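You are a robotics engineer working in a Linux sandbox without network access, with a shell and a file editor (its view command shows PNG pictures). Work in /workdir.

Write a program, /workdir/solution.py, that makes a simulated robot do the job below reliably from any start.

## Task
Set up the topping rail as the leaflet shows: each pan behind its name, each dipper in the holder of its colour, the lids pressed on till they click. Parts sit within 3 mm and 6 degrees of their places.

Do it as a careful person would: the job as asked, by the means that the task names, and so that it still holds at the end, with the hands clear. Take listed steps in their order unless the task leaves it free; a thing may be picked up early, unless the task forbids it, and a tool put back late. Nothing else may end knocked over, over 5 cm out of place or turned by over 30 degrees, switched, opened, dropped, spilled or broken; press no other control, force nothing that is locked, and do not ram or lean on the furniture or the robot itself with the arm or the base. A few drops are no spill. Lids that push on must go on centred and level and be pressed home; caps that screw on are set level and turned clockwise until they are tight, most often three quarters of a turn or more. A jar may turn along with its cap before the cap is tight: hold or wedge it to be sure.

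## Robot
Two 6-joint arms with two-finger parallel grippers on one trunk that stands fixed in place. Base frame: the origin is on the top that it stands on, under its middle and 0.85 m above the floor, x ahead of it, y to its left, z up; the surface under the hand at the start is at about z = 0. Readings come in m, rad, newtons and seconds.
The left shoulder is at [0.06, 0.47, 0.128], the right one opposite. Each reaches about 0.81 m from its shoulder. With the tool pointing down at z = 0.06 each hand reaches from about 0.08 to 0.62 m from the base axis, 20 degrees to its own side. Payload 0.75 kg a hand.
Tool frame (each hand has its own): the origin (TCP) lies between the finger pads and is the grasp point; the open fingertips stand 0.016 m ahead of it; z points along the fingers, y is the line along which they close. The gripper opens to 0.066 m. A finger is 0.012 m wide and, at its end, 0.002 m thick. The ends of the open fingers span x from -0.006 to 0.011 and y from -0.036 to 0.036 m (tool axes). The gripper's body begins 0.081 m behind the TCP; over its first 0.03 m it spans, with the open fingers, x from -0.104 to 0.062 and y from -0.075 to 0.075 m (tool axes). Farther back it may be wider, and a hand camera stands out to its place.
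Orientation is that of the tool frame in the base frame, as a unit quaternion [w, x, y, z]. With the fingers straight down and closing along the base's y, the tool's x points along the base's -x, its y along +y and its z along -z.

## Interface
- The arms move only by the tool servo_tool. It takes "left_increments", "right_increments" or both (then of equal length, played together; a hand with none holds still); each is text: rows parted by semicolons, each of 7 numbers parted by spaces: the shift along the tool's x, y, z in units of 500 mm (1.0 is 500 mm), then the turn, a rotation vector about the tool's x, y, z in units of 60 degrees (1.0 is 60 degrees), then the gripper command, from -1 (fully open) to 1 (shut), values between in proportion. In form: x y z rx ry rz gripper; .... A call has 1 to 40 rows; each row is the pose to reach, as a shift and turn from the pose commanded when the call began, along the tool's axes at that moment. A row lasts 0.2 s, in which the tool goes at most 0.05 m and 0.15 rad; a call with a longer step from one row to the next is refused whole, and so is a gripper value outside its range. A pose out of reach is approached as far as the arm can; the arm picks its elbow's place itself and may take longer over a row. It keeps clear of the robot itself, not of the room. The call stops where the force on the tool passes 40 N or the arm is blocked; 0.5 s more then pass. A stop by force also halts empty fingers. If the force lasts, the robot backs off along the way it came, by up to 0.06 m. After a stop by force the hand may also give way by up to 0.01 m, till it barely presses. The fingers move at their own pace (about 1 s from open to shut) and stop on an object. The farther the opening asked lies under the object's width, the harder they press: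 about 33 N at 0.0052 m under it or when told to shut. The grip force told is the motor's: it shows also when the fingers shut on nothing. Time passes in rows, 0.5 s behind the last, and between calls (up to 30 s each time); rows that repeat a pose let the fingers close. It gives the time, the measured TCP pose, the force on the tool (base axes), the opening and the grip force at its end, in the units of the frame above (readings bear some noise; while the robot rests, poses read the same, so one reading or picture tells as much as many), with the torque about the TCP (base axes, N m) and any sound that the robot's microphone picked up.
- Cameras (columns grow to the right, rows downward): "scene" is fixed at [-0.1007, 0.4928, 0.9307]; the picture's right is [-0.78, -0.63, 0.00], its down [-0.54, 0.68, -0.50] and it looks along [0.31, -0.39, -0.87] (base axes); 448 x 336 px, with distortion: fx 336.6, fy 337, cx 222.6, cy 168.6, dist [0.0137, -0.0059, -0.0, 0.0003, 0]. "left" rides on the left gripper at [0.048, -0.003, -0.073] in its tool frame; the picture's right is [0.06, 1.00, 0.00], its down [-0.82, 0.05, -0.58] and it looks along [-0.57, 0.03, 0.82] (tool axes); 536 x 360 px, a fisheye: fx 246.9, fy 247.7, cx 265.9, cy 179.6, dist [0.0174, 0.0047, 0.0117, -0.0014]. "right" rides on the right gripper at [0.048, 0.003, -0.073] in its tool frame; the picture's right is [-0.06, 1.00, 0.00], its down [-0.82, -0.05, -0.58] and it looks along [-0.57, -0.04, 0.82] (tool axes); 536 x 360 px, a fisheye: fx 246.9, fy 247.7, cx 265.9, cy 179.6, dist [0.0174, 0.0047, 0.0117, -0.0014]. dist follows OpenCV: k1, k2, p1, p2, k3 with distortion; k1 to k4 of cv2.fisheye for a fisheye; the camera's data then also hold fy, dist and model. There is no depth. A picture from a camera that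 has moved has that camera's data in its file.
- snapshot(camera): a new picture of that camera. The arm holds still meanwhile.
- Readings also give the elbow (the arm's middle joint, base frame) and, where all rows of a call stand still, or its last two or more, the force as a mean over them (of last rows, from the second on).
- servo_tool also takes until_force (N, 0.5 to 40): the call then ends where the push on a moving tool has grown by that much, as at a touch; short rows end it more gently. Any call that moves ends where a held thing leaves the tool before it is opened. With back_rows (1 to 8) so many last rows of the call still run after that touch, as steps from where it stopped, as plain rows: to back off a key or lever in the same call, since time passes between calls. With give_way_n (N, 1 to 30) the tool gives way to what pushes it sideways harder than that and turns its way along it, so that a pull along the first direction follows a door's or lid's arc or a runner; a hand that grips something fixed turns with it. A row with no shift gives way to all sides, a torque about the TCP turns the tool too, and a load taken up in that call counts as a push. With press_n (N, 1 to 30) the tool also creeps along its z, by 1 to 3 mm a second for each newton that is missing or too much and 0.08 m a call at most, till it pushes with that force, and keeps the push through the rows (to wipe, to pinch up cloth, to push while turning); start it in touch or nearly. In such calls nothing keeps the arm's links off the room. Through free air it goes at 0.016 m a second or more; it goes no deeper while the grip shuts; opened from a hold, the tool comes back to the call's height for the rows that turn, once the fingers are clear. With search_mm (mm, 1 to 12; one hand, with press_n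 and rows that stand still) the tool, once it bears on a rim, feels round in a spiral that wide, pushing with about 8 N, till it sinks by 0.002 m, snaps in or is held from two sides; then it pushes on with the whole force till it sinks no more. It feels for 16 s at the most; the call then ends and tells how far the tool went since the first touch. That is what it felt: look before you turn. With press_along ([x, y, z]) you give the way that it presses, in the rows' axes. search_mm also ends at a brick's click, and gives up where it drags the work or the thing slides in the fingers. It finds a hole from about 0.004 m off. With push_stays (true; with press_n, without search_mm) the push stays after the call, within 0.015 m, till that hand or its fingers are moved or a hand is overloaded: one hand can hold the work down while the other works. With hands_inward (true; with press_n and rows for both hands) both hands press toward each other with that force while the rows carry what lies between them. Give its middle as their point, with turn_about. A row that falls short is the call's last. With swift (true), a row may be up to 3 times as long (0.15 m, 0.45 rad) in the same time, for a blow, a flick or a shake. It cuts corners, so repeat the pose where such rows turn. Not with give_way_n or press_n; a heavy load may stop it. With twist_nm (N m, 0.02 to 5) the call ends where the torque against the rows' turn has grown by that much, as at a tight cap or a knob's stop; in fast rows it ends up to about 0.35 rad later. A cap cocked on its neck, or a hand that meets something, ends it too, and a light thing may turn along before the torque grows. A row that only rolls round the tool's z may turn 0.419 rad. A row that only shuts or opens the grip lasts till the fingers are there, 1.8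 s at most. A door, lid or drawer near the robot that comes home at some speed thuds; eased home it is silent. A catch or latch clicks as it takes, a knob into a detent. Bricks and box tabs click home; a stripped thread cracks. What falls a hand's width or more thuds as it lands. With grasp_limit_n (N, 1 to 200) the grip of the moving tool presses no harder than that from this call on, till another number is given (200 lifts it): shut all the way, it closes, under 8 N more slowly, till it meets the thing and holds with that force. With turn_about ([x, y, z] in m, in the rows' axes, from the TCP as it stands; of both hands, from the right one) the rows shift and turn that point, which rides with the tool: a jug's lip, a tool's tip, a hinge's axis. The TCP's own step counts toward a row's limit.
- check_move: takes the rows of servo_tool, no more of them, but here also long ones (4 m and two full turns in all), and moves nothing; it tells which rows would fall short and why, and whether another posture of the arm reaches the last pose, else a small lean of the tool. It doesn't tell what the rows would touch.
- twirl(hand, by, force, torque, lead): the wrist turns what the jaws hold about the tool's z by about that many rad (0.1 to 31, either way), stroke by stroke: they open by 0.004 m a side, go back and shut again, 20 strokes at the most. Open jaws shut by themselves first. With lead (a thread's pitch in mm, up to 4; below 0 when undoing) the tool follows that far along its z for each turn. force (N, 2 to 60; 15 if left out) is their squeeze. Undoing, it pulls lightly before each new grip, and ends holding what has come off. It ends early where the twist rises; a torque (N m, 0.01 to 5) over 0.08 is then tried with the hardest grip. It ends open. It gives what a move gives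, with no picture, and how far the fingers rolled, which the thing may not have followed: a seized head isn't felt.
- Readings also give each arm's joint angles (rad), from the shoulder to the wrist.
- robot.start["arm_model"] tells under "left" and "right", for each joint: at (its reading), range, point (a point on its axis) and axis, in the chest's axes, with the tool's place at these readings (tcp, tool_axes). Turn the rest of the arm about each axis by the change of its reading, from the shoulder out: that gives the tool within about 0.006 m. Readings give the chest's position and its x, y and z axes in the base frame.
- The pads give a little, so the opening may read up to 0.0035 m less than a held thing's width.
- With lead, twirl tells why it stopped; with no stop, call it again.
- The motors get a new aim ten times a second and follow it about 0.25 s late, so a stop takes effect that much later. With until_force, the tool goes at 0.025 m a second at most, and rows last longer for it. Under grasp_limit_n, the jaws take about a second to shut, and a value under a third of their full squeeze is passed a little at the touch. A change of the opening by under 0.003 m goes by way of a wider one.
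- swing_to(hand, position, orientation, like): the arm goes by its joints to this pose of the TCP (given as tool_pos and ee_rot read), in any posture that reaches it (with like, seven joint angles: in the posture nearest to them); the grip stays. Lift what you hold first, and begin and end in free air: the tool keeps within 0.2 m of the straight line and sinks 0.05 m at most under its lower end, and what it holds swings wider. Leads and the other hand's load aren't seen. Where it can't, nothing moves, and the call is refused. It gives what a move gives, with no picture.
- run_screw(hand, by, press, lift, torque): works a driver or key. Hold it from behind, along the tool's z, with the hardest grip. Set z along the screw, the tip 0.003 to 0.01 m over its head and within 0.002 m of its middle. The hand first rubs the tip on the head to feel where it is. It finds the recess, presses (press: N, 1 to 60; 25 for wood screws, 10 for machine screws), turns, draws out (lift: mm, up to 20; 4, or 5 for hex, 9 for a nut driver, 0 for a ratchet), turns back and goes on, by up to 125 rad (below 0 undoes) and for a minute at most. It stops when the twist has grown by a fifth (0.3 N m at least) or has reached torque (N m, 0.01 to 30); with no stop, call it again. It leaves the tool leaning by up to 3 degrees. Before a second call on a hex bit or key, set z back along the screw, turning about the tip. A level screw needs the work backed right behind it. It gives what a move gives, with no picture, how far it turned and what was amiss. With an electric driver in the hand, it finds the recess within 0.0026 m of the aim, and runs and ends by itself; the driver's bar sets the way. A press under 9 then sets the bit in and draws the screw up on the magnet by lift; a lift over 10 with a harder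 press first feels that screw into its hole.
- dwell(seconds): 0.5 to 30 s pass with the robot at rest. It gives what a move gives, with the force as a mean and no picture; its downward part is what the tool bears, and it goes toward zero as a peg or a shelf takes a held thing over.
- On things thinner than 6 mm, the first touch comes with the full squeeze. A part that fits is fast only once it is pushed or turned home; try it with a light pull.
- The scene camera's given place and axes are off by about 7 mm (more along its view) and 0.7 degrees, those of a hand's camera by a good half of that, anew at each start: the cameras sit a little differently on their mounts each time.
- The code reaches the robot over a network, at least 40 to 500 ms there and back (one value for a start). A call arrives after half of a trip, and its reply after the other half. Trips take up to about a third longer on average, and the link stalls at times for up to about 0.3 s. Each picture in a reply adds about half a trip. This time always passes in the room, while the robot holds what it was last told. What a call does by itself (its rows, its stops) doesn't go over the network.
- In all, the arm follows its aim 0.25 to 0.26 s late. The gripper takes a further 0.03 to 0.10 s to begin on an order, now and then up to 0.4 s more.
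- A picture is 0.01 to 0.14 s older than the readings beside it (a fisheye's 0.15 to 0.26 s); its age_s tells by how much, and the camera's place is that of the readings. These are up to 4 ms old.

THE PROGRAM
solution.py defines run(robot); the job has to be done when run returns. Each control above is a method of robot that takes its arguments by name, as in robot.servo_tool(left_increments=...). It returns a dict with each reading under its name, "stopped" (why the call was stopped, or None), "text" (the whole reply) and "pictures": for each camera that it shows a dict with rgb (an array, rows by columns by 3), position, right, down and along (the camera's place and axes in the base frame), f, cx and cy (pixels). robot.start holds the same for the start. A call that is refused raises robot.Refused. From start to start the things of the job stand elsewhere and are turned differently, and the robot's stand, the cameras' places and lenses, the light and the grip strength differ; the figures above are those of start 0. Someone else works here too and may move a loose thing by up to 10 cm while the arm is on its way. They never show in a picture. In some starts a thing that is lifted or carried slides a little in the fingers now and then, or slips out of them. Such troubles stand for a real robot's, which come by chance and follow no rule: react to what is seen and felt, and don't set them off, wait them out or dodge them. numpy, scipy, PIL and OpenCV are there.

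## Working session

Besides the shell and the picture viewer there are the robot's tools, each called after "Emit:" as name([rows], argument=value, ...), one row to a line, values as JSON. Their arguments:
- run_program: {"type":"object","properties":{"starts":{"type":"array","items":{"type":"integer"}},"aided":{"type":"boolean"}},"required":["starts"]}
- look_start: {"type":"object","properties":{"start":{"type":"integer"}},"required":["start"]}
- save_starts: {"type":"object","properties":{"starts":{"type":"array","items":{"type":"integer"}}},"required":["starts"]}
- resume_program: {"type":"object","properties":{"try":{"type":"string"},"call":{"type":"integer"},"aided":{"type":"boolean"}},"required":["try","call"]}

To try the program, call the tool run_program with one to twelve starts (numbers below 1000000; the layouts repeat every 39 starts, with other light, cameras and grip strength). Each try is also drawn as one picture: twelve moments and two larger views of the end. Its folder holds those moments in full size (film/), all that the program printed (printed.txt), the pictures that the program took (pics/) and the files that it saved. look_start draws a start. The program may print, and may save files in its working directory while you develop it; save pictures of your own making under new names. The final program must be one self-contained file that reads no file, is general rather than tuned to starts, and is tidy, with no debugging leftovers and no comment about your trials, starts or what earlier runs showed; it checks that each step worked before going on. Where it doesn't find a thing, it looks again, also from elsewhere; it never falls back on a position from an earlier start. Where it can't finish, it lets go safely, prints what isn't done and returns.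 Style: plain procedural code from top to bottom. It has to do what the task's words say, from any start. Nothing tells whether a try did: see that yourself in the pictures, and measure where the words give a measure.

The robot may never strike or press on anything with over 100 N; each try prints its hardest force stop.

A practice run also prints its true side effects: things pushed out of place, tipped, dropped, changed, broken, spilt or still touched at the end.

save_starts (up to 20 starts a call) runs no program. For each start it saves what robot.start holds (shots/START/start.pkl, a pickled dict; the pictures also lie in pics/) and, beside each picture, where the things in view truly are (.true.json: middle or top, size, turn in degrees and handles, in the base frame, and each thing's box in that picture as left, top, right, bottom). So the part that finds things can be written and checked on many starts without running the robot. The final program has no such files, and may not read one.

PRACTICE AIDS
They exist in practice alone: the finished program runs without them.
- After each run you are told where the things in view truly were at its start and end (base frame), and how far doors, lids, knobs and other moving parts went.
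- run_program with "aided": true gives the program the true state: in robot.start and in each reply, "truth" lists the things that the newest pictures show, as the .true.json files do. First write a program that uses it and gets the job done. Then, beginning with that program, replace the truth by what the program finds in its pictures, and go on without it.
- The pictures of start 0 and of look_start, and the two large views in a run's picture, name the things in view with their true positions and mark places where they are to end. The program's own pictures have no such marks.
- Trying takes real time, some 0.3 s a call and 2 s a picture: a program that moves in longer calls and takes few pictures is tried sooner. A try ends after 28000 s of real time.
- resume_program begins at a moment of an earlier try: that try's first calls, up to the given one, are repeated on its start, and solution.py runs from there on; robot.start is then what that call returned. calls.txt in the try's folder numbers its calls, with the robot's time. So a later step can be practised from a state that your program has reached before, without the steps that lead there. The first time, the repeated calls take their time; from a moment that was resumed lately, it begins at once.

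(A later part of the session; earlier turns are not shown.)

```bash
cd /workdir && sed -n 520,1000p solution.py
```

```text
        T, share = nudged(T, step), weight.sum() / (len(weight) + 5)
    return T, information, share


def fit(views, shape, T, spread, others=()):
    """The pose near T (within spread) at which the shape best fits the views, as snap_to_edges gives it."""
    others, tries = list(others), []
    for start in [T] + likely_poses(views, shape, T, spread, others):
        found, _, share = snap_to_edges(views, shape, start, T, spread, others, (3.0, 2.0, 1.3))
        step = gap(found, T)
        tries.append((share - 0.003 * step @ np.linalg.solve(spread, step), found))
    return snap_to_edges(views, shape, max(tries, key=lambda t: t[0])[1], T, spread, others, (1.3, 1.0, 1.0))


def fit_lengthwise(views, shape, T, spread, others):
    """The best pose and its share. A long shape is tried farther along too, as its sides match all along that way."""
    near, _, share = fit(views, shape, T, spread, others)
    tries = [(share + 0.03, near, share)]
    for shift in np.arange(-0.06, 0.061, 0.004) if "length" in shape else ():
        start = near @ pose(shift * shape["length"])
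        far, _, far_share = snap_to_edges(views, shape, start, start, spread, others, (3.0, 2.0, 1.3, 1.0))
        if np.linalg.norm(gap(far, near)[:3]) > 0.005:
            tries.append((far_share - 0.5 * abs(shift), far, far_share))
    return max(tries, key=lambda entry: entry[0])[1:]


# ---------------------------------------------------------------- finding things from above
# Pictures are laid onto level planes over the counter; a shape's marks are then slid over these maps.

CELL, DIRECTIONS, MARGIN = 0.002, 12, 125
MAP_X, MAP_Y = np.arange(-0.06, 0.72, CELL), np.arange(-0.76, 0.66, CELL)


def edge_layers(image, grain):
    """Edge strength (0 to 1) of a map for each direction of the edge."""
    dx, dy = (cv2.Sobel(image, cv2.CV_32F, k, 1 - k, scale=0.125) for k in (0, 1))
    xx, xy, yy = (cv2.blur((a * b).mean(2), (3, 3)) for a, b in ((dx, dx), (dx, dy), (dy, dy)))
    angle = (np.arange(DIRECTIONS, dtype=np.float32) * np.pi / DIRECTIONS)[:, None, None]
    across = np.sqrt(np.abs(xx * np.sin(angle) ** 2 - xy * np.sin(2 * angle) + yy * np.cos(angle) ** 2))
    strength = np.maximum(across - 1.5 * np.roll(across, DIRECTIONS // 2, 0) - 0.5 * grain, 0)
    return strength / (strength + 1.0)


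def map_of(views, name, z, others):
    """The mean of the views' edges or of one colour (0 to 255), laid onto the plane at height z."""
    total = np.zeros((DIRECTIONS if name == "edge" else 1, len(MAP_X), len(MAP_Y)), np.float32)
    weights = np.full(total.shape[1:], 0.03, np.float32)
    for view in views:
        eye = view["camera"][:3, 3]
        window = tuple(slice(*np.searchsorted(axis, [at - 0.3, at + 0.3])) for axis, at in zip((MAP_X, MAP_Y), eye))
        points = np.stack(np.broadcast_arrays(MAP_X[window[0], None], MAP_Y[window[1]], z), -1)
        pixels, few = to_pixels(view, view["camera"], points), points[::4, ::4]
        open_to_view = ~shadowed(eye, few.reshape(-1, 3), others).reshape(few.shape[:2])
        weight = look_up(view["clear"], pixels) * cv2.resize(open_to_view.astype(np.float32), points.shape[1::-1])
        weight = cv2.erode(weight, np.ones((3, 3))) * ((eye[2] - z) / np.linalg.norm(points - eye, axis=2)) ** 6
        if name == "edge":
            layers = edge_layers(look_up(softened(view["rgb"]), pixels), view["grain"])
        else:
            layers = look_up(colour_maps(view["rgb"])[name], pixels)
        total[(slice(None),) + window] += layers * weight
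        weights[window] += weight
    layers = [cv2.convertScaleAbs(cv2.GaussianBlur(layer / weights, (0, 0), 0.7), alpha=255) for layer in total]
    return np.pad(layers, ((0, 0), (MARGIN, MARGIN), (MARGIN, MARGIN)))


def candidates(views, marks, others, maps, count, yaws=range(0, 360, 4), level=0.003):
    """The best places for a set of marks, as (merit, pose), best first. maps keeps the maps made so far."""
    best = np.full((len(MAP_X), len(MAP_Y)), -1, np.float32)
    best_yaw = np.zeros_like(best)
    for yaw in np.radians(yaws):
        merit, turn = np.zeros_like(best), spin(2, yaw)
        for name, rows, weight in marks:
            part = np.zeros_like(best)
            for row in rows:
                key = (name, round(row[2] + level, 3))
                if key not in maps:
                    maps[key] = map_of(views, *key, others)
                i, j = MARGIN + np.round((turn @ row[:3])[:2] / CELL).astype(int)
                angle = yaw + np.arctan2(row[4], row[3]) if name == "edge" else 0.0
                layer = round(angle / np.pi * DIRECTIONS) % DIRECTIONS
                part += maps[key][layer, i:i + len(MAP_X), j:j + len(MAP_Y)]
            merit += part * np.float32(weight / len(rows) / 255)
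        best_yaw[merit > best] = yaw
        best = np.maximum(best, merit)
    found = []
    for _ in range(count):
        i, j = np.unravel_index(best.argmax(), best.shape)
        found.append((best[i, j], flat(MAP_X[i], MAP_Y[j], level, best_yaw[i, j])))
        best[np.hypot(MAP_X[:, None] - MAP_X[i], MAP_Y - MAP_Y[j]) < 0.03] = -1
    return found


# ---------------------------------------------------------------- room for the hand

HAND_BODY = np.vstack([shell(*box(*size)) for size in (
    (0.032, 0.076, -0.108, -0.078, 0.002), (0.028, 0.03, -0.15, -0.11, -0.01),
    (0.032, 0.024, -0.135, -0.083, -0.073), (0.014, 0.012, -0.097, -0.069, 0.048))])
PARKED = {hand: pose((0.27, 0.47 * SIDE[hand], 0.27), pointing(0)) for hand in HANDS}
COUNTER = (pose(), *box(2, 2, -1, 0))


def column(x, y, radius, top):
    return [(flat(x, y, 0, yaw), *box(radius, 0.414 * radius, 0, top)) for yaw in np.arange(4) * np.pi / 4]


# The robot's own mast and posts, and with them the flat plates that the posts stand on.
POSTS = (column(0, 0, 0.046, 0.06) + [(pose(), *box(0.14, 0.03, 0, 1.0, -0.112))]
         + [part for hand in HANDS for part in column(*SHOULDER[hand][:2], 0.06, 0.15)])
BODY = POSTS + [part for hand in HANDS for part in column(*SHOULDER[hand][:2], 0.1, 0.02)]


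def stacked(solids):
    """Boxes as arrays of axes, middles and half sizes."""
    return (np.array([T[:3, :3] for T, _, _ in solids]), np.array([carry(T, (a + b) / 2) for T, a, b in solids]),
            np.array([(b - a) / 2 for _, a, b in solids]))


def distances(points, boxes):
    """Each point's distance from the nearest box (below zero inside); far boxes count as 0.07 m away."""
    axes, middles, halves = boxes
    low, high = points.min(0), points.max(0)
    reach = (np.abs(axes) @ halves[..., None])[..., 0] + (high - low) / 2 + 0.07
    near = (np.abs(middles - (low + high) / 2) < reach).all(1)
    beyond = np.abs((points - middles[near, None]) @ axes[near]) - halves[near, None]
    return (np.linalg.norm(np.maximum(beyond, 0), axis=2) + np.minimum(beyond.max(2), 0)).min(0, initial=0.07)


def boxes_of(job, sort, but=None):
    """The solid or the opaque boxes of all things but one."""
    return [(thing["pose"], *part) for thing in job["things"] if thing is not but for part in thing["shape"][sort]]


def obstacles(job, hand, but=None):
    """Everything but one thing that this hand must keep off, with the other arm parked."""
    solids = [COUNTER, (pose(), *box(0.22, 0.085, 0.13, 0.7, 0.16, -0.47 * SIDE[hand]))] + BODY
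    return stacked(solids + boxes_of(job, "solid", but))


def fingers_at(T, opening):
    return carry(T, np.vstack([finger_points(opening, side) for side in (-1, 1)]))


def finger_room(T, opening, boxes):
    return distances(fingers_at(T, opening), boxes).min()


def foot_room(hand, T, opening):
    """How far the fingers are from the room about the arm's foot that the robot keeps them out of."""
    points = fingers_at(T, opening)
    return np.linalg.norm(points[points[:, 2] < 0.095, :2] - SHOULDER[hand][:2], axis=1).min(initial=1) - 0.111


def arm_room(job, hand, T, boxes):
    """Clearance of the hand's body, the wrist and the forearm."""
    elbow = elbow_and_tool(hand, motor_joints(hand, T, job["errors"][hand]))[0]
    wrist = carry(T, [0, 0, -WRIST_TO_TCP])
    links = np.vstack([carry(T, [0, 0, -0.17]), np.linspace(wrist, elbow, 9)[:7]])
    return min(distances(carry(T, HAND_BODY), boxes).min(), distances(links, boxes).min() - 0.033)


def strain(job, hand, T, spare=0.0):
    """How awkward a pose is for the arm: 0 when easy, infinite when the joints haven't so much to spare."""
    joints = motor_joints(hand, T, job["errors"][hand])
    to_limits = np.minimum(joints - JOINT_LOW, JOINT_HIGH - joints).min()
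    slack = min(to_limits - 0.03, (joints[2] - 0.4) / 2, joints[4] - 0.2)
    return np.inf if slack < spare else 4 * max(0.0, 1 - joints[2]) ** 2 + max(0.0, 0.7 - joints[4])


# ---------------------------------------------------------------- ways

def polar(job, hand, T):
    """A pose as bearing and distance from the shoulder, height, roll (the wrist's way round) and lean."""
    x, y = T[:2, 3] - SHOULDER[hand][:2]
    M, bearing = T[:3, :3] @ pointing(0), np.arctan2(y, x)
    wrist = SIDE[hand] * motor_joints(hand, T, job["errors"][hand])[5]
    roll = wrist + (yaw_of(M) - bearing - wrist + np.pi) % (2 * np.pi) - np.pi
    return np.r_[bearing, np.hypot(x, y), T[2, 3], roll, Rotation.from_matrix(spin(2, -yaw_of(M)) @ M).as_rotvec()[:2]]


def from_polar(hand, p):
    place = np.r_[SHOULDER[hand][:2] + p[1] * np.array([np.cos(p[0]), np.sin(p[0])]), p[2]]
    return pose(place, spin(2, p[0] + p[3]) @ Rotation.from_rotvec([p[4], p[5], 0]).as_matrix() @ pointing(0))


def way_through(hand, stops, stride=0.03):
    way = []
    for a, b in zip(stops, stops[1:]):
        d = b - a
        rows = max(np.linalg.norm([d[0] * max(a[1], b[1]), d[1], d[2]]) / stride,
                   np.linalg.norm([d[0] + d[3], d[4], d[5]]) / 0.125, abs(d[3]) / 0.15)
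        way += [from_polar(hand, p) for p in np.linspace(a, b, int(np.ceil(rows)) + 1)[1:]]
    return way or [from_polar(hand, stops[-1])]


def detours(ends, hang):
    """Stops to try between two polar poses: straight up and over, then none, then others drawn at random."""
    for height, radius in product((0.108, 0.135, 0.16, 0.19), (1.0, 0.5, 0.44)):
        yield [np.r_[p[0], min(p[1], radius), max(p[2], height + hang), p[3:]] for p in ends]
    yield []
    random = np.random.default_rng(0)
    for _ in range(300):
        height, radius, stops = random.uniform(0.1, 0.2) + hang, random.uniform(0.35, 0.7), []
        for p in ends:
            aside = p + random.normal(0, 1, 6) * [0.03, 0.015, 0, 0.05, 0.05, 0.05]
            aside[2] += random.uniform(0, 0.8) * max(0.0, height - p[2])
            stops.append([aside, np.r_[aside[0], min(aside[1], radius), max(p[2], height), aside[3:]]])
        yield stops[0] + stops[1][::-1]


def find_way(job, hand, start, goal, boxes, opening, load=None):
    """Poses from start to goal that keep clear, with the load's points (tool frame) too; None if there are none."""
    def room(T):
        gaps = [arm_room(job, hand, T, boxes), finger_room(T, opening, boxes)]
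        return min(gaps if load is None else gaps + [distances(carry(T, load), boxes).min()])

    def safety(T):
        wanted = min(0.018, *(there + 0.2 * np.linalg.norm(T[:3, 3] - end[:3, 3]) for end, there in rooms))
        return (room(T) - touching) / (wanted - touching) if strain(job, hand, T) < np.inf else 0.0

    rooms = [(T, room(T)) for T in (start, goal)]
    touching = min(0.0, *(there - 0.002 for _, there in rooms))
    ends = [polar(job, hand, T) for T in (start, goal)]
    hang = FINGERTIP + 0.025
    if load is not None:
        hang = max(FINGERTIP, *(T[2, 3] - carry(T, load)[:, 2].min() for T in (start, goal)))
    best, best_way = 0.3, None
    for stops in detours(ends, hang):
        way, least = way_through(hand, ends[:1] + stops + ends[1:]), 0.9
        for T in way:
            least = min(least, safety(T))
            if least <= best:
                break
        if least > best:
            best, best_way = least, way
        if best == 0.9:
            break
    return best_way


# ---------------------------------------------------------------- moving
# The joints sag and stick. So each is aimed beyond its goal: by its sag, by its friction in the direction in which
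# it last went (its heading), and by a trim that is learnt anew at each place of work.

LOADS = {"pack": 0.7, "bar": 0.4, "pan": 1.0, "lid": 0.2, "dipper": 0.25}
HOP, LEAST_HOP = 0.024, np.array([6, 22, 20, 9, 15, 8]) * 1e-3
EASING = (1, 1, 0.7, 0.45, 0.26, 0.12, 0.035, 0, 0)


class Trouble(Exception):
    """A step that didn't work."""


def call(job, control, **arguments):
    try:
        reply = getattr(job["robot"], control)(**arguments)
    except job["robot"].Refused as refusal:
        raise Trouble(f"the robot refused: {refusal}") from None
    job["reading"].update(reply)
    job["heard"] += str(reply.get("heard", ""))
    return reply


def read_pose(job, hand):
    w, x, y, z = job["reading"][hand + "_ee_rot"]
    return pose(job["reading"][hand + "_tool_pos"], Rotation.from_quat([x, y, z, w]).as_matrix())


def read_joints(job, hand):
    return joints_at(hand, nudged(read_pose(job, hand), job["offset"][hand]))


def read_opening(job, hand):
    return job["reading"][hand + "_grip_width"]


def tool_now(job, hand):
    return true_tool(hand, read_joints(job, hand), job["errors"][hand])


def start_afresh(job, hand):
    """Takes the arm's readings as what it was last told."""
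    job["aim"][hand], job["goal"][hand] = read_pose(job, hand), tool_now(job, hand)
    job["joints"][hand], job["heading"][hand] = read_joints(job, hand), np.zeros(6)


def rows_text(job, hand, poses, opening):
    """The rows for servo_tool or check_move; their turns run on smoothly, also past half a turn."""
    grip, rows, last = np.clip(1 - 2 * opening / WIDEST, -1, 1), [], np.zeros(3)
    for T in poses:
        shift, turn = gap(inverse(job["aim"][hand]) @ T, pose()).reshape(2, 3)
        last = min((turn, turn - 2 * np.pi * unit(turn)), key=lambda other: np.linalg.norm(other - last))
        rows.append(" ".join(f"{v:.5f}" for v in (*shift / 0.5, *np.degrees(last) / 60, grip)))
    return {hand + "_increments": ";".join(rows)}


def in_reach(job, hand, way, opening):
    """Asks the robot whether the hand can go this way from where it is."""
    rows = rows_text(job, hand, [tool_at(hand, motor_joints(hand, T, job["errors"][hand])) for T in way], opening)
    text = call(job, "check_move", **rows)["text"]
    return "short" not in text


def play(job, hand, aims):
    """Sends the motors through these poses."""
    rows, last = [], job["aim"][hand]
    for aim in aims:
        step = gap(aim, last)
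        count = int(max(np.linalg.norm(step[:3]) / 0.048, np.linalg.norm(step[3:]) / 0.145)) + 1
        rows += [nudged(last, step * (k + 1) / count) for k in range(count)]
        last = aim
    for first in range(0, len(rows), 20):
        reply = call(job, "servo_tool", **rows_text(job, hand, rows[first:first + 20], job["opening"][hand]))
        job["aim"][hand] = rows[first:first + 20][-1]
        if reply["stopped"] or "out of reach" in reply["text"]:
            start_afresh(job, hand)
            raise Trouble(f"the {hand} arm was stopped: {reply['stopped'] or 'out of reach'}")


def lead(job, hand, joints):
    load = LOADS[job["held"][hand]["kind"]] if job["held"][hand] else 0.0
    reach = np.linalg.norm((carry(tool_at(hand, joints), [0, 0, -0.12]) - SHOULDER[hand])[:2])
    sag = np.array([0, 0.01 - (0.035 + 0.018 * load) * reach, -0.002 - 0.008 * load, 0, 0, 0])
    friction = np.array([0.003, 0.004 + 0.014 * reach + 0.003 * load, 0.006 + 0.002 * load, 0.003, 0.004, 0.004])
    return sag + job["heading"][hand] * friction + job["trim"][hand]


def drive(job, hand, rows, goal):
    """Takes the joints through these rows of angles, which end with the tool at goal."""
    aims = []
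    for joints in rows:
        job["heading"][hand] = np.clip(job["heading"][hand] + (joints - job["joints"][hand]) / 0.0015, -1, 1)
        job["joints"][hand] = joints
        aims.append(tool_at(hand, joints + lead(job, hand, joints)))
    job["goal"][hand] = goal
    play(job, hand, aims)


def follow(job, hand, way):
    drive(job, hand, [motor_joints(hand, T, job["errors"][hand]) for T in way], way[-1])


def size_of(step):
    return max(np.linalg.norm(step[:3]), 0.12 * np.linalg.norm(step[3:]))


def eased(start, goal):
    """Poses on the straight line to goal, ever closer together."""
    step = gap(start, goal)
    count = int(np.sqrt(size_of(step) / 0.00045)) + 1
    return [nudged(goal, step * (k / count) ** 2) for k in range(count - 1, 0, -1)] + [goal, goal]


def slide(job, hand, goal):
    follow(job, hand, eased(job["goal"][hand], goal))


def miss_of(T, goal):
    """How far a pose is from goal, with less regard to its height."""
    step = gap(goal, T)
    return max(np.linalg.norm(step[:2]), 0.25 * abs(step[2]), 0.07 * np.linalg.norm(step[3:]))


def settle(job, hand, goal, within, tries=4):
    """Comes down onto goal, each time from the same side and with a better trim, until the tool is there."""
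    joints, above = (motor_joints(hand, T, job["errors"][hand]) for T in (goal, raised(goal, HOP)))
    hop = job["side"][hand] * np.maximum(job["side"][hand] * (above - joints), LEAST_HOP)
    for attempt in range(tries):
        step = gap(job["goal"][hand], raised(goal, HOP))
        count = int(size_of(step) / 0.017)
        way = [nudged(raised(goal, HOP), step * k / (count + 1)) for k in range(count, 0, -1)]
        rows = [motor_joints(hand, T, job["errors"][hand]) for T in way]
        drive(job, hand, rows + [joints + share * hop for share in EASING], goal)
        correction = np.clip(joints - read_joints(job, hand), -0.015, 0.015)
        if job["reading"][hand + "_force"][2] > 11 and gap(tool_now(job, hand), goal)[2] > 0.0035:
            raise Trouble(f"the {hand} hand bears on something")
        if miss_of(tool_now(job, hand), goal) < within:
            return
        job["trim"][hand] = np.clip(job["trim"][hand] + (0.6 if attempt else 0.9) * correction, -0.03, 0.03)
    if miss_of(tool_now(job, hand), goal) > 0.004:
        raise Trouble(f"the {hand} hand doesn't get to its goal")


def set_opening(job, hand, opening):
    job["opening"][hand] = opening
    play(job, hand, [job["aim"][hand]] * 2)


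def park(job, hand):
    if job["goal"][hand] is not PARKED[hand]:
        go(job, hand, PARKED[hand])


def go(job, hand, goal):
    """Takes a hand to a pose round whatever is in the way, after parking the other one."""
    if goal is not PARKED[hand]:
        park(job, OTHER[hand])
    held = job["held"][hand]
    load = carry(held["in_hand"], held["shape"]["hull"]) if held else None
    way = find_way(job, hand, job["goal"][hand], goal, obstacles(job, hand, held), read_opening(job, hand), load)
    if way is None:
        raise Trouble(f"no free way for the {hand} hand")
    joints, above = (motor_joints(hand, T, job["errors"][hand]) for T in (goal, raised(goal, 0.001)))
    job["side"][hand], job["trim"][hand] = np.where(above < joints, -1, 1), np.zeros(6)
    last = gap(([job["goal"][hand]] + way)[-2], goal)
    follow(job, hand, way[:-1] + [nudged(goal, share * last) for share in (0.4, 0.12)] + [goal, goal])


def rise(job, hand, height):
    """Lifts the hand straight up by height, or as far as it easily gets."""
    lifts = [raised(job["goal"][hand], share * height) for share in (1, 0.8, 0.6, 0.4, 0.2)]
    slide(job, hand, next((T for T in lifts if strain(job, hand, T, 0.02) < np.inf), job["goal"][hand]))


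def look(job, hand):
    picture = call(job, "snapshot", camera=hand)["pictures"][hand]
    view = make_view(picture, hand, read_opening(job, hand), job["errors"][hand])
    offset = gap(tool_at(hand, view["joints"]), read_pose(job, hand))
    job["offset"][hand] = 0.7 * job["offset"][hand] + 0.3 * offset
    return view


# ---------------------------------------------------------------- calibration on the rail

RAIL = SHAPES["rail", None]
SIGHTING_NOISE = np.diag([0.0003 ** 2] * 3 + [0.0012 ** 2] * 3)


def rail_by_rings(view):
    """The rail's pose in one view of an uncalibrated camera, found from its red and yellow holders."""
    ring, hole = circle(0, 0, 0.027, 0.0225), np.vstack([circle(0, 0, 0.027, r, n=8) for r in (0.008, 0.036)])
    red, yellow = (candidates([view], [(colour, ring, 1), (colour, hole, -1)], [], {}, 4, yaws=[0])
                   for colour in ("red", "yellow"))
    fits = []
    for red_merit, at_red in red:
        for yellow_merit, at_yellow in yellow:
            x, y = (at_red - at_yellow)[:2, 3]
            if min(red_merit, yellow_merit) > 0.25 and abs(np.hypot(x, y) - 0.09) < 0.014:
                guess = flat(*at_yellow[:2, 3], 0, np.arctan2(y, x)) @ pose((0, -HOLDER_Y, 0))
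                fits.append(fit([view], RAIL, guess, spread_of(0.004, 0.01, 3, 2.5)))
    return max(fits, key=lambda found: found[2], default=(None, None, 0.0))


def rail_slopes(hand, joints, errors, seen):
    """How the rail's pose as a camera sees it changes with all that is calibrated."""
    base, J = true_camera(hand, joints, errors) @ seen, np.zeros((6, 37))
    for k, step in enumerate(1e-5 * np.eye(17)):
        J[:, 17 * HANDS.index(hand) + k] = gap(true_camera(hand, joints, errors + step) @ seen, base) / 1e-5
    J[[0, 1, 5], [34, 35, 36]] = -1
    return base, J


def calibrate(job, rail, sightings):
    """Fits both arms' errors and the rail's pose to the sightings. Gives their covariance and each misfit."""
    stiffness = np.r_[ERROR_SIZES, ERROR_SIZES, 1, 1, 1] ** -2.0
    for _ in range(5):
        H, misfits = np.diag(stiffness), []
        pull = -stiffness * np.r_[job["errors"]["left"], job["errors"]["right"], 0, 0, 0]
        for hand, joints, seen, information in sightings:
            there, J = rail_slopes(hand, joints, job["errors"][hand], seen)
            miss, W = gap(there, rail["pose"]), np.linalg.solve(np.eye(6) + information @ SIGHTING_NOISE, information)
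            misfits.append(miss @ W @ miss)
            W = W / (1 + misfits[-1] / 20)
            H, pull = H + J.T @ W @ J, pull - J.T @ W @ miss
        step = np.linalg.solve(H, pull)
        job["errors"] = {hand: job["errors"][hand] + step[17 * k:17 * k + 17] for k, hand in enumerate(HANDS)}
        rail["pose"] = nudged(rail["pose"], np.r_[step[34:36], 0, 0, 0, step[36]])
    return np.linalg.inv(H), np.array(misfits)


def camera_at(place, axes):
    """The tool pose that has the camera at this place."""
    return pose(np.array(place) - axes @ [0.048, 0, -0.073], axes)


def viewpoints(job, hand, target, count, distances_away):
    """Safe poses of varied roll and lean from which the hand's camera sees a point."""
    random, boxes, found = job["random"], obstacles(job, hand), []
    for k in range(count):
        for attempt in range(400):
            roll = 2 * np.pi * (k + random.uniform(-0.02, 0.02) * attempt + 0.5) / count - np.pi
            bearing = np.arctan2(*(target - SHOULDER[hand])[1::-1])
```

```bash
cd /workdir && sed -n 1000,1450p solution.py
```

```text
            bearing = np.arctan2(*(target - SHOULDER[hand])[1::-1])
            axes = pointing(bearing + roll, random.uniform(-0.5, 0.3), random.uniform(-0.35, 0.35))
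            sight = axes @ spin(1, -random.uniform(0.2, 0.4)) @ UP
            T = camera_at(target - (random.uniform(*distances_away) + 0.001 * max(0, attempt - 200)) * sight, axes)
            if (T[2, 3] > 0.165 and strain(job, hand, T, 0.1) < 0.4 and arm_room(job, hand, T, boxes) > 0.03
                    and overreach(job, T) == 0):
                found.append(T)
                break
    return found


def back_line(job):
    """Whatever isn't part of the job stands at the back of the counter, in line with the leaflet."""
    return min((thing["pose"][0, 3] - 0.03 for thing in job["things"] if thing["kind"] == "leaflet"), default=0.47)


def overreach(job, T):
    points = carry(T, HAND_BODY)
    return max(0.0, points[points[:, 2] < 0.36, 0].max(initial=0.0) - back_line(job))


def tour(job, hand, poses):
    """Views from as many of the poses as the hand can get to."""
    for T in poses:
        if strain(job, hand, T, 0.07) < np.inf:
            try:
                go(job, hand, T)
            except Trouble as trouble:
                continue
            yield look(job, hand)


def new_thing(kind, colour, T):
    return {"kind": kind, "colour": colour, "shape": SHAPES[kind, colour], "pose": T, "place": None}


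def learn_arms(job):
    """Finds the rail and calibrates each arm on pictures of it. Gives the pictures."""
    views, sightings, rail, covariance = [], [], None, None
    job.update(things=[], errors=dict.fromkeys(HANDS, np.zeros(17)))
    for hand in HANDS:
        start_afresh(job, hand)
    for hand in HANDS:
        good = []
        for attempt in range(5):
            middle = carry(rail["pose"], [0, 0, 0.04]) if rail else np.array([0.32, -0.04 + 0.04 * attempt, 0.04])
            for view in tour(job, hand, viewpoints(job, hand, middle, 5, (0.22, 0.33))):
                views.append(view)
                share = 0.0
                if any(sighting[0] == hand for sighting in sightings):
                    expected = inverse(view["camera"]) @ rail["pose"]
                    J = rail_slopes(hand, view["joints"], job["errors"][hand], expected)[1]
                    spread = 2 * J @ covariance @ J.T + 9 * SIGHTING_NOISE
                    T, information, share = fit([view], RAIL, rail["pose"], spread)
                if share < 0.6:
                    T, information, share = rail_by_rings(view)
                if share >= 0.6:
                    if rail is None:
                        rail = new_thing("rail", None, flat(*T[:2, 3], 0, yaw_of(T)))
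                        job["things"].append(rail)
                    sightings.append((hand, view["joints"], inverse(view["camera"]) @ T, information))
                    covariance, misfits = calibrate(job, rail, sightings)
                    good = [misfit < 25 for sighting, misfit in zip(sightings, misfits) if sighting[0] == hand]
            if sum(good) >= 9:
                break
        if sum(good) < max(5, 0.7 * len(good)):
            raise Trouble(f"the {hand} camera didn't find the rail in one place")
    job["rail"] = rail
    return [dict(view, camera=true_camera(view["hand"], view["joints"], job["errors"][view["hand"]])) for view in views]


# ---------------------------------------------------------------- the survey

# Where the camera goes (x, y, z) and the hand's yaw and lean in degrees.
SURVEY = {"left": [(0.27, 0.10, 0.35, 0, -15), (0.37, 0.12, 0.30, 20, 0), (0.36, 0.30, 0.34, 0, -15),
                   (0.25, 0.40, 0.34, 0, -15), (0.17, 0.25, 0.33, -60, -25), (0.10, 0.24, 0.33, -130, -20),
                   (0.17, 0.06, 0.33, -160, -20), (0.33, 0.09, 0.30, -110, -15)],
          "right": [(0.27, -0.11, 0.35, 0, -15), (0.38, -0.13, 0.30, -20, 0), (0.47, -0.32, 0.33, 0, -10),
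                    (0.40, -0.56, 0.33, 0, -15), (0.28, -0.52, 0.33, -20, -20), (0.28, -0.32, 0.33, 30, -20),
                    (0.12, -0.28, 0.33, 130, -20), (0.14, -0.10, 0.33, 160, -20), (0.33, -0.13, 0.30, 110, -15)]}
WANTED = {("leaflet", None): 1, **{("pan", colour): 1 for colour in SLOT_X}, ("pack", None): 2, ("lid", None): 3,
          **{("dipper", colour): 1 for colour in SLOT_X}, ("bar", None): 2}
# The score of a find that needs no closer look, and the share of matched edges at which a thing counts as seen.
PLAIN, SEEN = 1.65, 0.52


def survey_poses(hand, shift=0.0):
    return [camera_at((x - shift, y, z), pointing(np.radians(yaw) + 10 * shift, np.radians(lean)))
            for x, y, z, yaw, lean in SURVEY[hand]]


def screens(job, but=None):
    return boxes_of(job, "opaque", but)


def best_views(views, shape, T, others, count=5):
    def worth(view):
        away = np.linalg.norm(view["camera"][:3, 3] - T[:3, 3])
        return len(visible_edges(view, shape, T, others)[0]) / away ** 2 if away < 0.6 else 0

    return sorted(views, key=worth)[-count:]


def cap_sign(views, T, others):
    """How plainly the views show a cap at the end of an ice pack to which T's x points; below zero for none."""
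    x, y = np.meshgrid(np.arange(0.055, 0.0615, 0.001), np.linspace(-0.018, 0.018, 37))
    points, flanks, signs = carry(T, np.stack([x, y, np.full_like(x, 0.012)], -1)), np.abs(y[:, 0]) > 0.0095, []
    for view in views:
        eye, pixels = view["camera"][:3, 3], to_pixels(view, view["camera"], points)
        sight = carry(inverse(T), eye) - [0.055, 0, 0.012]
        if (np.linalg.norm(sight) < 0.42 and unit(sight)[0] > -0.15 and abs(unit(sight)[1]) < 0.6
                and look_up(view["clear"], pixels).min() > 0.99 and not shadowed(eye, points[::6, 3], others).any()):
            tone = look_up(softened(view["rgb"]), pixels).reshape(len(y), -1)
            slope, mean = np.polyfit(y[flanks, 0], tone[flanks], 1)
            rest = (tone - y[:, :1] * slope - mean) ** 2
            signs.append(np.sqrt(rest[np.abs(y[:, 0]) < 0.0075].mean()) / (np.sqrt(rest[flanks].mean()) + 0.5))
    return np.log(np.median(signs or [3.0]) / 3 + 0.01)


def is_new(job, kind, colour, T):
    """Whether such a thing is still missing, no known thing lies just there, and it wasn't twice tried for in vain."""
    def near(things):
        return sum(np.linalg.norm((thing["pose"] - T)[:3, 3]) < 0.02 for thing in things)

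    return (kind, colour) in missing(job) and near(job["things"]) == 0 and near(job["in_vain"]) < 2


def refined(job, views, kind, colour, T):
    """A thing's pose near T and its share of matched edges: in all views together, and in the median view."""
    shape, others = SHAPES[kind, colour], [(P, low - 0.002, high + 0.002) for P, low, high in screens(job)]
    tilt = 3 if kind == "pack" or job["disturbed"] else 0.5
    spread = spread_of(0.003, 0.002, tilt, 6 if kind in ("dipper", "leaflet") else 3)
    views = best_views(views, shape, T, others)
    T, _, share = fit(views, shape, T, spread, others)
    return T, share, np.median([snap_to_edges([view], shape, T, T, spread / 100, others, (1.0,))[2] for view in views])


def search(job, views, level):
    """Adds the missing things that the views plainly show at this level. Gives the doubtful finds, the best first."""
    maps, doubtful, walls = {}, [], solids_of(RAIL, job["rail"]["pose"])
    for kind, colour in dict.fromkeys(missing(job)):
        shape, found = SHAPES[kind, colour], []
        taken = screens(job)
        if level < 0.01:
            taken += [(thing["pose"], low - 0.02 * UP, high + 0.02 * UP) for thing in job["things"]
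                      for low, high in thing["shape"]["solid"] if not (job["disturbed"] and thing is job["rail"])]
        taken = stacked(taken + (POSTS if job["disturbed"] else BODY))
        postures = [(shape["marks"], pose())] + shape.get("fallen", []) * job["disturbed"]
        guesses = [(merit, T @ posture) for marks, posture in postures
                   for merit, T in candidates(views, marks, walls, maps, 25, level=level)]
        for merit, T in sorted(guesses, key=lambda entry: -entry[0]):
            if (merit < 0.5 or len(found) > 7 or distances(carry(T, shape["core"]), taken).min() < -0.004
                    or level > 0.01 and not is_on_rail(job, {"pose": T})):
                continue
            T, share, median = refined(job, views, kind, colour, T)
            if distances(carry(T, shape["core"]), taken).min() > (-0.004 if merit + share > PLAIN else 0.001):
                found.append((merit + share + 0.35 * (kind == "leaflet"), median, T))
        for score, median, T in sorted(found, key=lambda entry: -entry[0]):
            if score > PLAIN and is_new(job, kind, colour, T):
                job["things"].append(new_thing(kind, colour, T))
            elif score > 1.2:
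                doubtful.append((score + 2 * median, kind, colour, T))
    return [entry[1:] for entry in sorted(doubtful, key=lambda entry: -entry[0]) if is_new(job, *entry[1:])]


def search_closely(job, views, level):
    """Takes what the views show plainly, and of the doubtful finds those that closer views bear out."""
    for kind, colour, T in search(job, views, level)[:2 + len(missing(job))]:
        if is_new(job, kind, colour, T):
            closer = look_at(job, hands_for(T[:3, 3])[0], T[:3, 3], 4, (0.23, 0.29))
            views += closer
            T, _, median = refined(job, views, kind, colour, T)
            if closer and median > 0.7 and refined(job, closer, kind, colour, T)[2] > 0.55:
                job["things"].append(new_thing(kind, colour, T))


def missing(job):
    known = [(thing["kind"], thing["colour"]) for thing in job["things"]]
    return [name for name, count in WANTED.items() for _ in range(count - known.count(name))]


def hands_for(point):
    return sorted(HANDS, key=lambda hand: np.linalg.norm(point - SHOULDER[hand]))


def look_at(job, hand, point, count, distances_away):
    return list(tour(job, hand, viewpoints(job, hand, point, count, distances_away)))


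def find_caps(job, views):
    """Turns each loose ice pack's frame so that its x points to the cap; looks closer where that isn't plain."""
    for pack in (thing for thing in job["things"] if thing["kind"] == "pack" and not thing["place"]):
        for attempt in range(3):
            ends, point = (pack["pose"], pack["pose"] @ flat(0, 0, 0, np.pi)), pack["pose"][:3, 3]
            signs = [cap_sign(views, T, screens(job, pack)) for T in ends]
            pack["pose"] = ends[np.argmax(signs)]
            if max(signs) > 0.3 and np.ptp(signs) > 0.8:
                break
            views = views + look_at(job, hands_for(point)[attempt == 1], point, 3, (0.23, 0.28))


def search_rail(job, views):
    """Finds the rail anew after it was shifted. Tells whether the views show it."""
    rail, fits = job["rail"], []
    yaws = np.degrees(yaw_of(rail["pose"])) + np.arange(-30, 31, 1.5)
    others = [solid for thing in job["things"] if thing is not rail and not is_on_rail(job, thing)
              for solid in solids_of(thing["shape"], thing["pose"])]
    for _, T in candidates(views, RAIL["marks"], [], {}, 3, yaws, 0.0):
        fits.append(fit(best_views(views, RAIL, T, others), RAIL, T, spread_of(0.004, 0.0007, 0.15, 1.5), others))
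    T, _, share = max(fits, key=lambda found: found[2])
    if share > 0.56:
        move_rail(job, T)
    return share > 0.56


def on_rail(job, T):
    return inverse(job["rail"]["pose"]) @ T


def is_on_rail(job, thing):
    x, y = on_rail(job, thing["pose"])[:2, 3]
    return abs(x) < 0.14 and abs(y) < 0.088 and not any(thing is held for held in job["held"].values())


def move_rail(job, T):
    for thing, seat in [(thing, on_rail(job, thing["pose"])) for thing in job["things"] if is_on_rail(job, thing)]:
        thing["pose"] = T if thing is job["rail"] else T @ seat


# ---------------------------------------------------------------- planning
# For each kind: where it may be gripped (point, yaw, width) and how far past that point the fingertips go; the fingers'
# leans and banks (degrees); how much wider they are before and after (a pan is held from inside, so narrower); the
# turns that leave it the same; where it waits over its place (in the rail's axes); how high over it it is lined up,
# and how closely; and from what height it may be let go, as its seat then guides it.

ACROSS_X, ACROSS_Y = (np.pi / 2, -np.pi / 2), (0.0, np.pi)
HANDLING = {
    "pack": {"grips": [((x, 0, 0.01), yaw, 0.0536) for x in (-0.035, 0.035) for yaw in ACROSS_Y], "depth": 0.0,
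             "leans": range(-32, 33, 8), "banks": (0, 7, 13), "open": 0.012, "loose": 0.005, "turns": (0.0,),
             "wait": (0, 0, 0.098), "near": 0.002, "within": 0.0008, "drop": 0.005},
    "bar": {"grips": [((0, y, 0.004), yaw, 0.014) for y in (-0.04, -0.024, -0.012, 0, 0.012, 0.024, 0.04)
                      for yaw in ACROSS_X],
            "depth": 0.0, "leans": range(-36, 37, 12), "banks": (0, 10, 15, 20, 26, 33), "open": 0.011, "loose": 0.01,
            "turns": ACROSS_Y, "wait": (0, 0, 0.036), "near": 0.019, "within": 0.0005, "drop": 0.009},
    "pan": {"grips": [((0, 0, FLANGE), yaw, 0.051) for yaw in ACROSS_X], "depth": 0.0135,
            "leans": range(-30, 31, 10), "banks": (0,), "open": -0.013, "loose": -0.013, "turns": ACROSS_Y,
            "wait": (0, 0, 0.072), "near": 0.012, "within": 0.0007, "drop": 0.005},
    "lid": {"grips": [((0, 0, 0.012), yaw, 0.0128) for yaw in ACROSS_X]
            + [((0, 0, 0.012), yaw, 0.0386) for yaw in ACROSS_Y],
            "depth": 0.0, "leans": range(-36, 37, 12), "banks": (0, 8, 16), "open": 0.018, "loose": 0.012,
            "turns": ACROSS_Y, "wait": (0, 0, 0.05), "near": 0.013, "within": 0.0007},
    "dipper": {"grips": [((0, GRIP_Y, 0.104), yaw, 0.0152) for yaw in ACROSS_X]
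               + [((0, GRIP_Y, 0.104), yaw, 0.01) for yaw in ACROSS_Y], "depth": 0.012,
               "leans": (-20, -10, 0, 15, 30, 45, 60), "banks": (0,), "open": 0.018, "loose": 0.014, "turns": (0.0,),
               "wait": (0, -0.012, 0.032), "near": 0.016, "within": 0.0007, "drop": 0.01,
               "fallen": [(((0, GRIP_Y - 0.0102, 0.094), np.pi / 2, 0.0152), lean) for lean in (47, 62)]}}
LOOK_HEIGHT, TRAY, TRAY_RIM = 0.055, 0.006, 0.009


def both_ways(degrees):
    return np.radians(sorted({sign * angle for angle in degrees for sign in (-1, 1)}, key=abs))


def grips_of(job, kind):
    """The ways to hold a thing: the hand, the tool's pose in the thing's frame, the width gripped and a cost."""
    rules = HANDLING[kind]
    ways = [*product(rules["grips"], rules["leans"]), *rules.get("fallen", [])]
    for ((point, yaw, width), degrees), hand in product(ways, HANDS):
        lean = np.radians(degrees)
        tips = pose(point + 0.006 * abs(np.sin(lean)) * UP, pointing(yaw, lean))
        tool = tips @ pose((-0.0025, 0, rules["depth"] - FINGERTIP))
        name, ahead = (kind, hand, point, yaw, lean), point[0] * np.cos(yaw) + point[1] * np.sin(yaw)
        cost = (3 if lean > 0 else 1.5) * lean ** 2 + job["failures"].get(name, 0)
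        cost += {"bar": 600 * (ahead + 0.005) ** 2, "pack": 0.5 * (ahead < 0)}.get(kind, 0)
        yield {"name": name, "hand": hand, "tool": tool, "width": width, "cost": cost,
               "open": min(WIDEST, width + rules["open"]), "loose": width + rules["loose"]}


def banked(grip, bank):
    """The tool's pose for taking a thing with the fingers tipped sideways; it turns to suit them as they shut."""
    tips = pose((0, 0, FINGERTIP - 0.005))
    lift = max(0.0, (grip["open"] / 2 + 0.002) * abs(np.sin(bank)) - (0.008 if grip["name"][0] == "pack" else 0.002))
    return raised(grip["tool"] @ tips @ pose(turn=spin(0, bank)) @ inverse(tips), lift)


def release_pose(kind, seat, tool, opening, boxes):
    """The tool's pose for letting a thing go. An ice pack lies too deep for the fingers: one end goes down first."""
    if kind != "pack":
        return seat @ tool
    away = np.array([-np.sign(carry(tool, [0, 0, FINGERTIP])[0]), 0, 0])
    edge, recoil = away * 0.0505 + 0.004 * UP, 0.0006 if tool[:3, 0] @ away > 0 else 0.0024
    for angle in np.radians(np.arange(0, 26, 0.5)):
        turn = Rotation.from_rotvec(angle * np.cross(UP, away)).as_matrix()
        T = seat @ pose(edge + recoil * away, turn) @ pose(-edge) @ tool
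        if finger_room(T, opening, boxes) > 0.001:
            break
    return T


def waiting_pose(job, kind, T):
    return pose(T[:3, 3] + job["rail"]["pose"][:3, :3] @ HANDLING[kind]["wait"], T[:3, :3])


def awkwardness(job, hand, low, high, opening, boxes, least, spare=0.1):
    """The cost of working between two poses; infinite where the fingers have less room than least."""
    cost, arm, fingers = max(strain(job, hand, T, spare) for T in (low, high)), 1.0, 1.0
    for share in (0, 0.3, 0.6, 1) if cost < np.inf else ():
        T = nudged(low, share * gap(high, low))
        arm, fingers = min(arm, arm_room(job, hand, T, boxes)), min(fingers, finger_room(T, opening, boxes))
        if arm < 0.002 + least or fingers < least:
            return np.inf
    return cost + 60 * max(0.0, 0.018 - arm) + 150 * max(0.0, least + 0.003 - fingers) + 10 * overreach(job, low)


def tray_map(job, views):
    """A map of the distance from the nearest tray."""
    green = (map_of(views, "green", TRAY, screens(job))[0] > 75).astype(np.uint8)
    bare = np.ones_like(green)
    for outline in cv2.findContours(green, cv2.RETR_EXTERNAL, cv2.CHAIN_APPROX_SIMPLE)[0]:
        if cv2.contourArea(outline) > 0.003 / CELL ** 2:
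            cv2.fillConvexPoly(bare, cv2.convexHull(outline), 0)
    return CELL * cv2.distanceTransform(bare, cv2.DIST_L2, 5)


def off_trays(job, points):
    """How far points are from the nearest tray, seen from above."""
    cells = np.round((points[:, :2] - [MAP_X[0], MAP_Y[0]]) / CELL).astype(int) + MARGIN
    return job["trays"][tuple(np.clip(cells, 0, np.array(job["trays"].shape) - 1).T)]


def cost_at(job, grip, T, boxes):
    """The cost of taking a thing or setting it down with the tool at T."""
    hand, opening = grip["hand"], grip["open"]
    cost = awkwardness(job, hand, T, raised(T, LOOK_HEIGHT), opening, boxes[hand], 0.0015)
    if cost == np.inf:
        return cost
    fingers = fingers_at(T, opening)
    in_rim = np.minimum(TRAY_RIM - fingers[:, 2], 0.005 - off_trays(job, fingers)).max()
    return cost + 250 * max(0.0, 0.012 - foot_room(hand, T, opening)) + 400 * max(0.0, in_rim)


def takings(job, thing, grips):
    """For each grip, the cost of taking the thing with it, and the best bank for that."""
    kind, boxes, found = thing["kind"], {hand: obstacles(job, hand, thing) for hand in HANDS}, []
    for grip in grips:
        best = (np.inf, 0.0)
        for bank in both_ways(HANDLING[kind]["banks"]):
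            cost = abs(bank) + 7 * bank ** 2
            if cost < best[0]:
                best = min(best, (cost + cost_at(job, grip, thing["pose"] @ banked(grip, bank), boxes), bank))
        found.append(best)
    return np.array(found).T


def costs_on_rail(job, kind, place, grips, but):
    """For each grip (rows) and each turn of the thing (columns), the cost of setting it into a place."""
    boxes, turns = {hand: obstacles(job, hand, but) for hand in HANDS}, HANDLING[kind]["turns"]
    costs = np.full((len(grips), len(turns)), np.inf)
    for (i, grip), (j, turn) in product(enumerate(grips), enumerate(turns)):
        hand, opening = grip["hand"], grip["loose"]
        seat = job["rail"]["pose"] @ place @ flat(0, 0, 0, turn)
        if kind == "pack" or strain(job, hand, seat @ grip["tool"]) < np.inf:
            T = release_pose(kind, seat, grip["tool"], opening, boxes[hand])
            costs[i, j] = (awkwardness(job, hand, T, waiting_pose(job, kind, T), opening, boxes[hand], 0.0009)
                           + 20 * (T - seat @ grip["tool"])[2, 3] + grip["cost"])
    return costs


def free_spots(job, thing):
    """Some level, free poses for a thing on the counter or on a tray, those nearest to both shoulders first."""
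    hull, found = thing["shape"]["hull"], []
    boxes = stacked(BODY + boxes_of(job, "solid", thing))
    foot = hull[hull[:, 2] == 0]
    foot = foot + 0.014 * unit(foot)
    places = product(np.arange(0.11, back_line(job) - 0.04, 0.025), np.arange(-0.45, 0.46, 0.03))
    for (x, y), yaw in product(sorted(places, key=lambda place: np.hypot(place[0] - 0.06, 0.47 + abs(place[1]))),
                               np.radians(np.arange(0, 360, 30))):
        green = off_trays(job, carry(flat(x, y, 0, yaw), foot)) == 0
        T = flat(x, y, TRAY * green[0], yaw)
        if np.all(green == green[0]) and distances(carry(T, hull), boxes).min() > 0.022:
            found.append(T)
    return [found[k] for k in np.unique((np.linspace(0, 1, 260) ** 2 * (len(found) - 1)).astype(int))] if found else []


def relays(job, thing, grips, taking, setting):
    """Ways to bring a thing to a spot from which it can be taken on to its place: cost, grip's number and spot."""
    boxes = {hand: obstacles(job, hand, thing) for hand in HANDS}
    taking = taking + [grip["cost"] for grip in grips]
    first, last = ([k for k in np.argsort(costs)[:10] if costs[k] < np.inf] for costs in (taking, setting))
    best = dict.fromkeys(first, (np.inf, None))
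    for spot in free_spots(job, thing) if first and last else ():
        fetch = np.inf
        for k in last:
            if setting[k] < fetch:
                fetch = min(fetch, setting[k] + cost_at(job, grips[k], spot @ grips[k]["tool"], boxes))
        for k in first:
            if taking[k] + fetch < best[k][0]:
                cost = taking[k] + fetch + cost_at(job, grips[k], spot @ grips[k]["tool"], boxes)
                best[k] = min(best[k], (cost, spot), key=lambda entry: entry[0])
    return [(cost, k, spot) for k, (cost, spot) in best.items() if cost < np.inf]


def moves(job, things, places):
    """Moves for like things, the best first: thing, grip, bank, and a place on the rail or else a spot beside it."""
    things = [thing for thing in things if is_on_rail(job, thing)][:1] or things
    kind, only = things[0]["kind"], things[0] if len(things) == 1 else None
    grips = list(grips_of(job, kind))
    taking, banks = np.array([takings(job, thing, grips) for thing in things]).swapaxes(0, 1)
    setting = np.array([costs_on_rail(job, kind, place["pose"], grips, only) for place in places])
    direct = taking[:, None, :, None] + setting[None]
    best = direct.min((2, 3))
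    foreign = [[thing["colour"] != place["colour"] for place in places] for thing in things]
    pairs = zip(*linear_sum_assignment(np.minimum(best, 6) + 100 * np.array(foreign)))
    for i, j in sorted(pairs, key=lambda pair: min(best[pair], 6 + taking[pair[0]].min(), 20)):
        options = [(cost, k, places[j], places[j]["pose"] @ flat(0, 0, 0, HANDLING[kind]["turns"][turn]))
                   for (k, turn), cost in np.ndenumerate(direct[i, j]) if cost < np.inf]
        options = sorted(options, key=lambda option: option[0])[:10]
        while options and options[0][0] < 2.5:
            _, k, place, T = options.pop(0)
            yield things[i], grips[k], banks[i, k], place, T
        options += [(cost + 0.8, k, None, spot)
                    for cost, k, spot in relays(job, things[i], grips, taking[i], setting[j].min(1))]
        for _, k, place, T in sorted(options, key=lambda option: option[0]):
            yield things[i], grips[k], banks[i, k], place, T


def plan_move(job, things, places):
    """The best move for which there are free ways, within the arm's reach, to the thing and on with it."""
    for thing, grip, bank, place, T in moves(job, things, places):
        kind, hand, tool = thing["kind"], grip["hand"], grip["tool"]
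        boxes, first, last = obstacles(job, hand, thing), thing["pose"] @ banked(grip, bank), T @ tool
        start, goal = raised(first, LOOK_HEIGHT), raised(last, LOOK_HEIGHT)
        if place:
            last = release_pose(kind, job["rail"]["pose"] @ T, tool, grip["loose"], boxes)
            goal = waiting_pose(job, kind, last)
        park(job, OTHER[hand])
        there = find_way(job, hand, job["goal"][hand], start, obstacles(job, hand), grip["open"])
        load = carry(inverse(tool), thing["shape"]["hull"])
        onward = there and find_way(job, hand, start, goal, boxes, grip["width"], load)
        if onward and in_reach(job, hand, there[::1 + len(there) // 16] + [start, raised(first, -0.006), start]
                               + onward[::1 + len(onward) // 16] + [goal, raised(last, -0.006)], grip["open"]):
            return thing, grip, bank, place, T
    for thing in things:
        job["in_vain"].append(thing)
        forget(job, thing)
    raise Trouble(f"no hand can bring the {things[0]['kind']} to its place")


# ---------------------------------------------------------------- keeping track of things

def tool_in(job, view):
```

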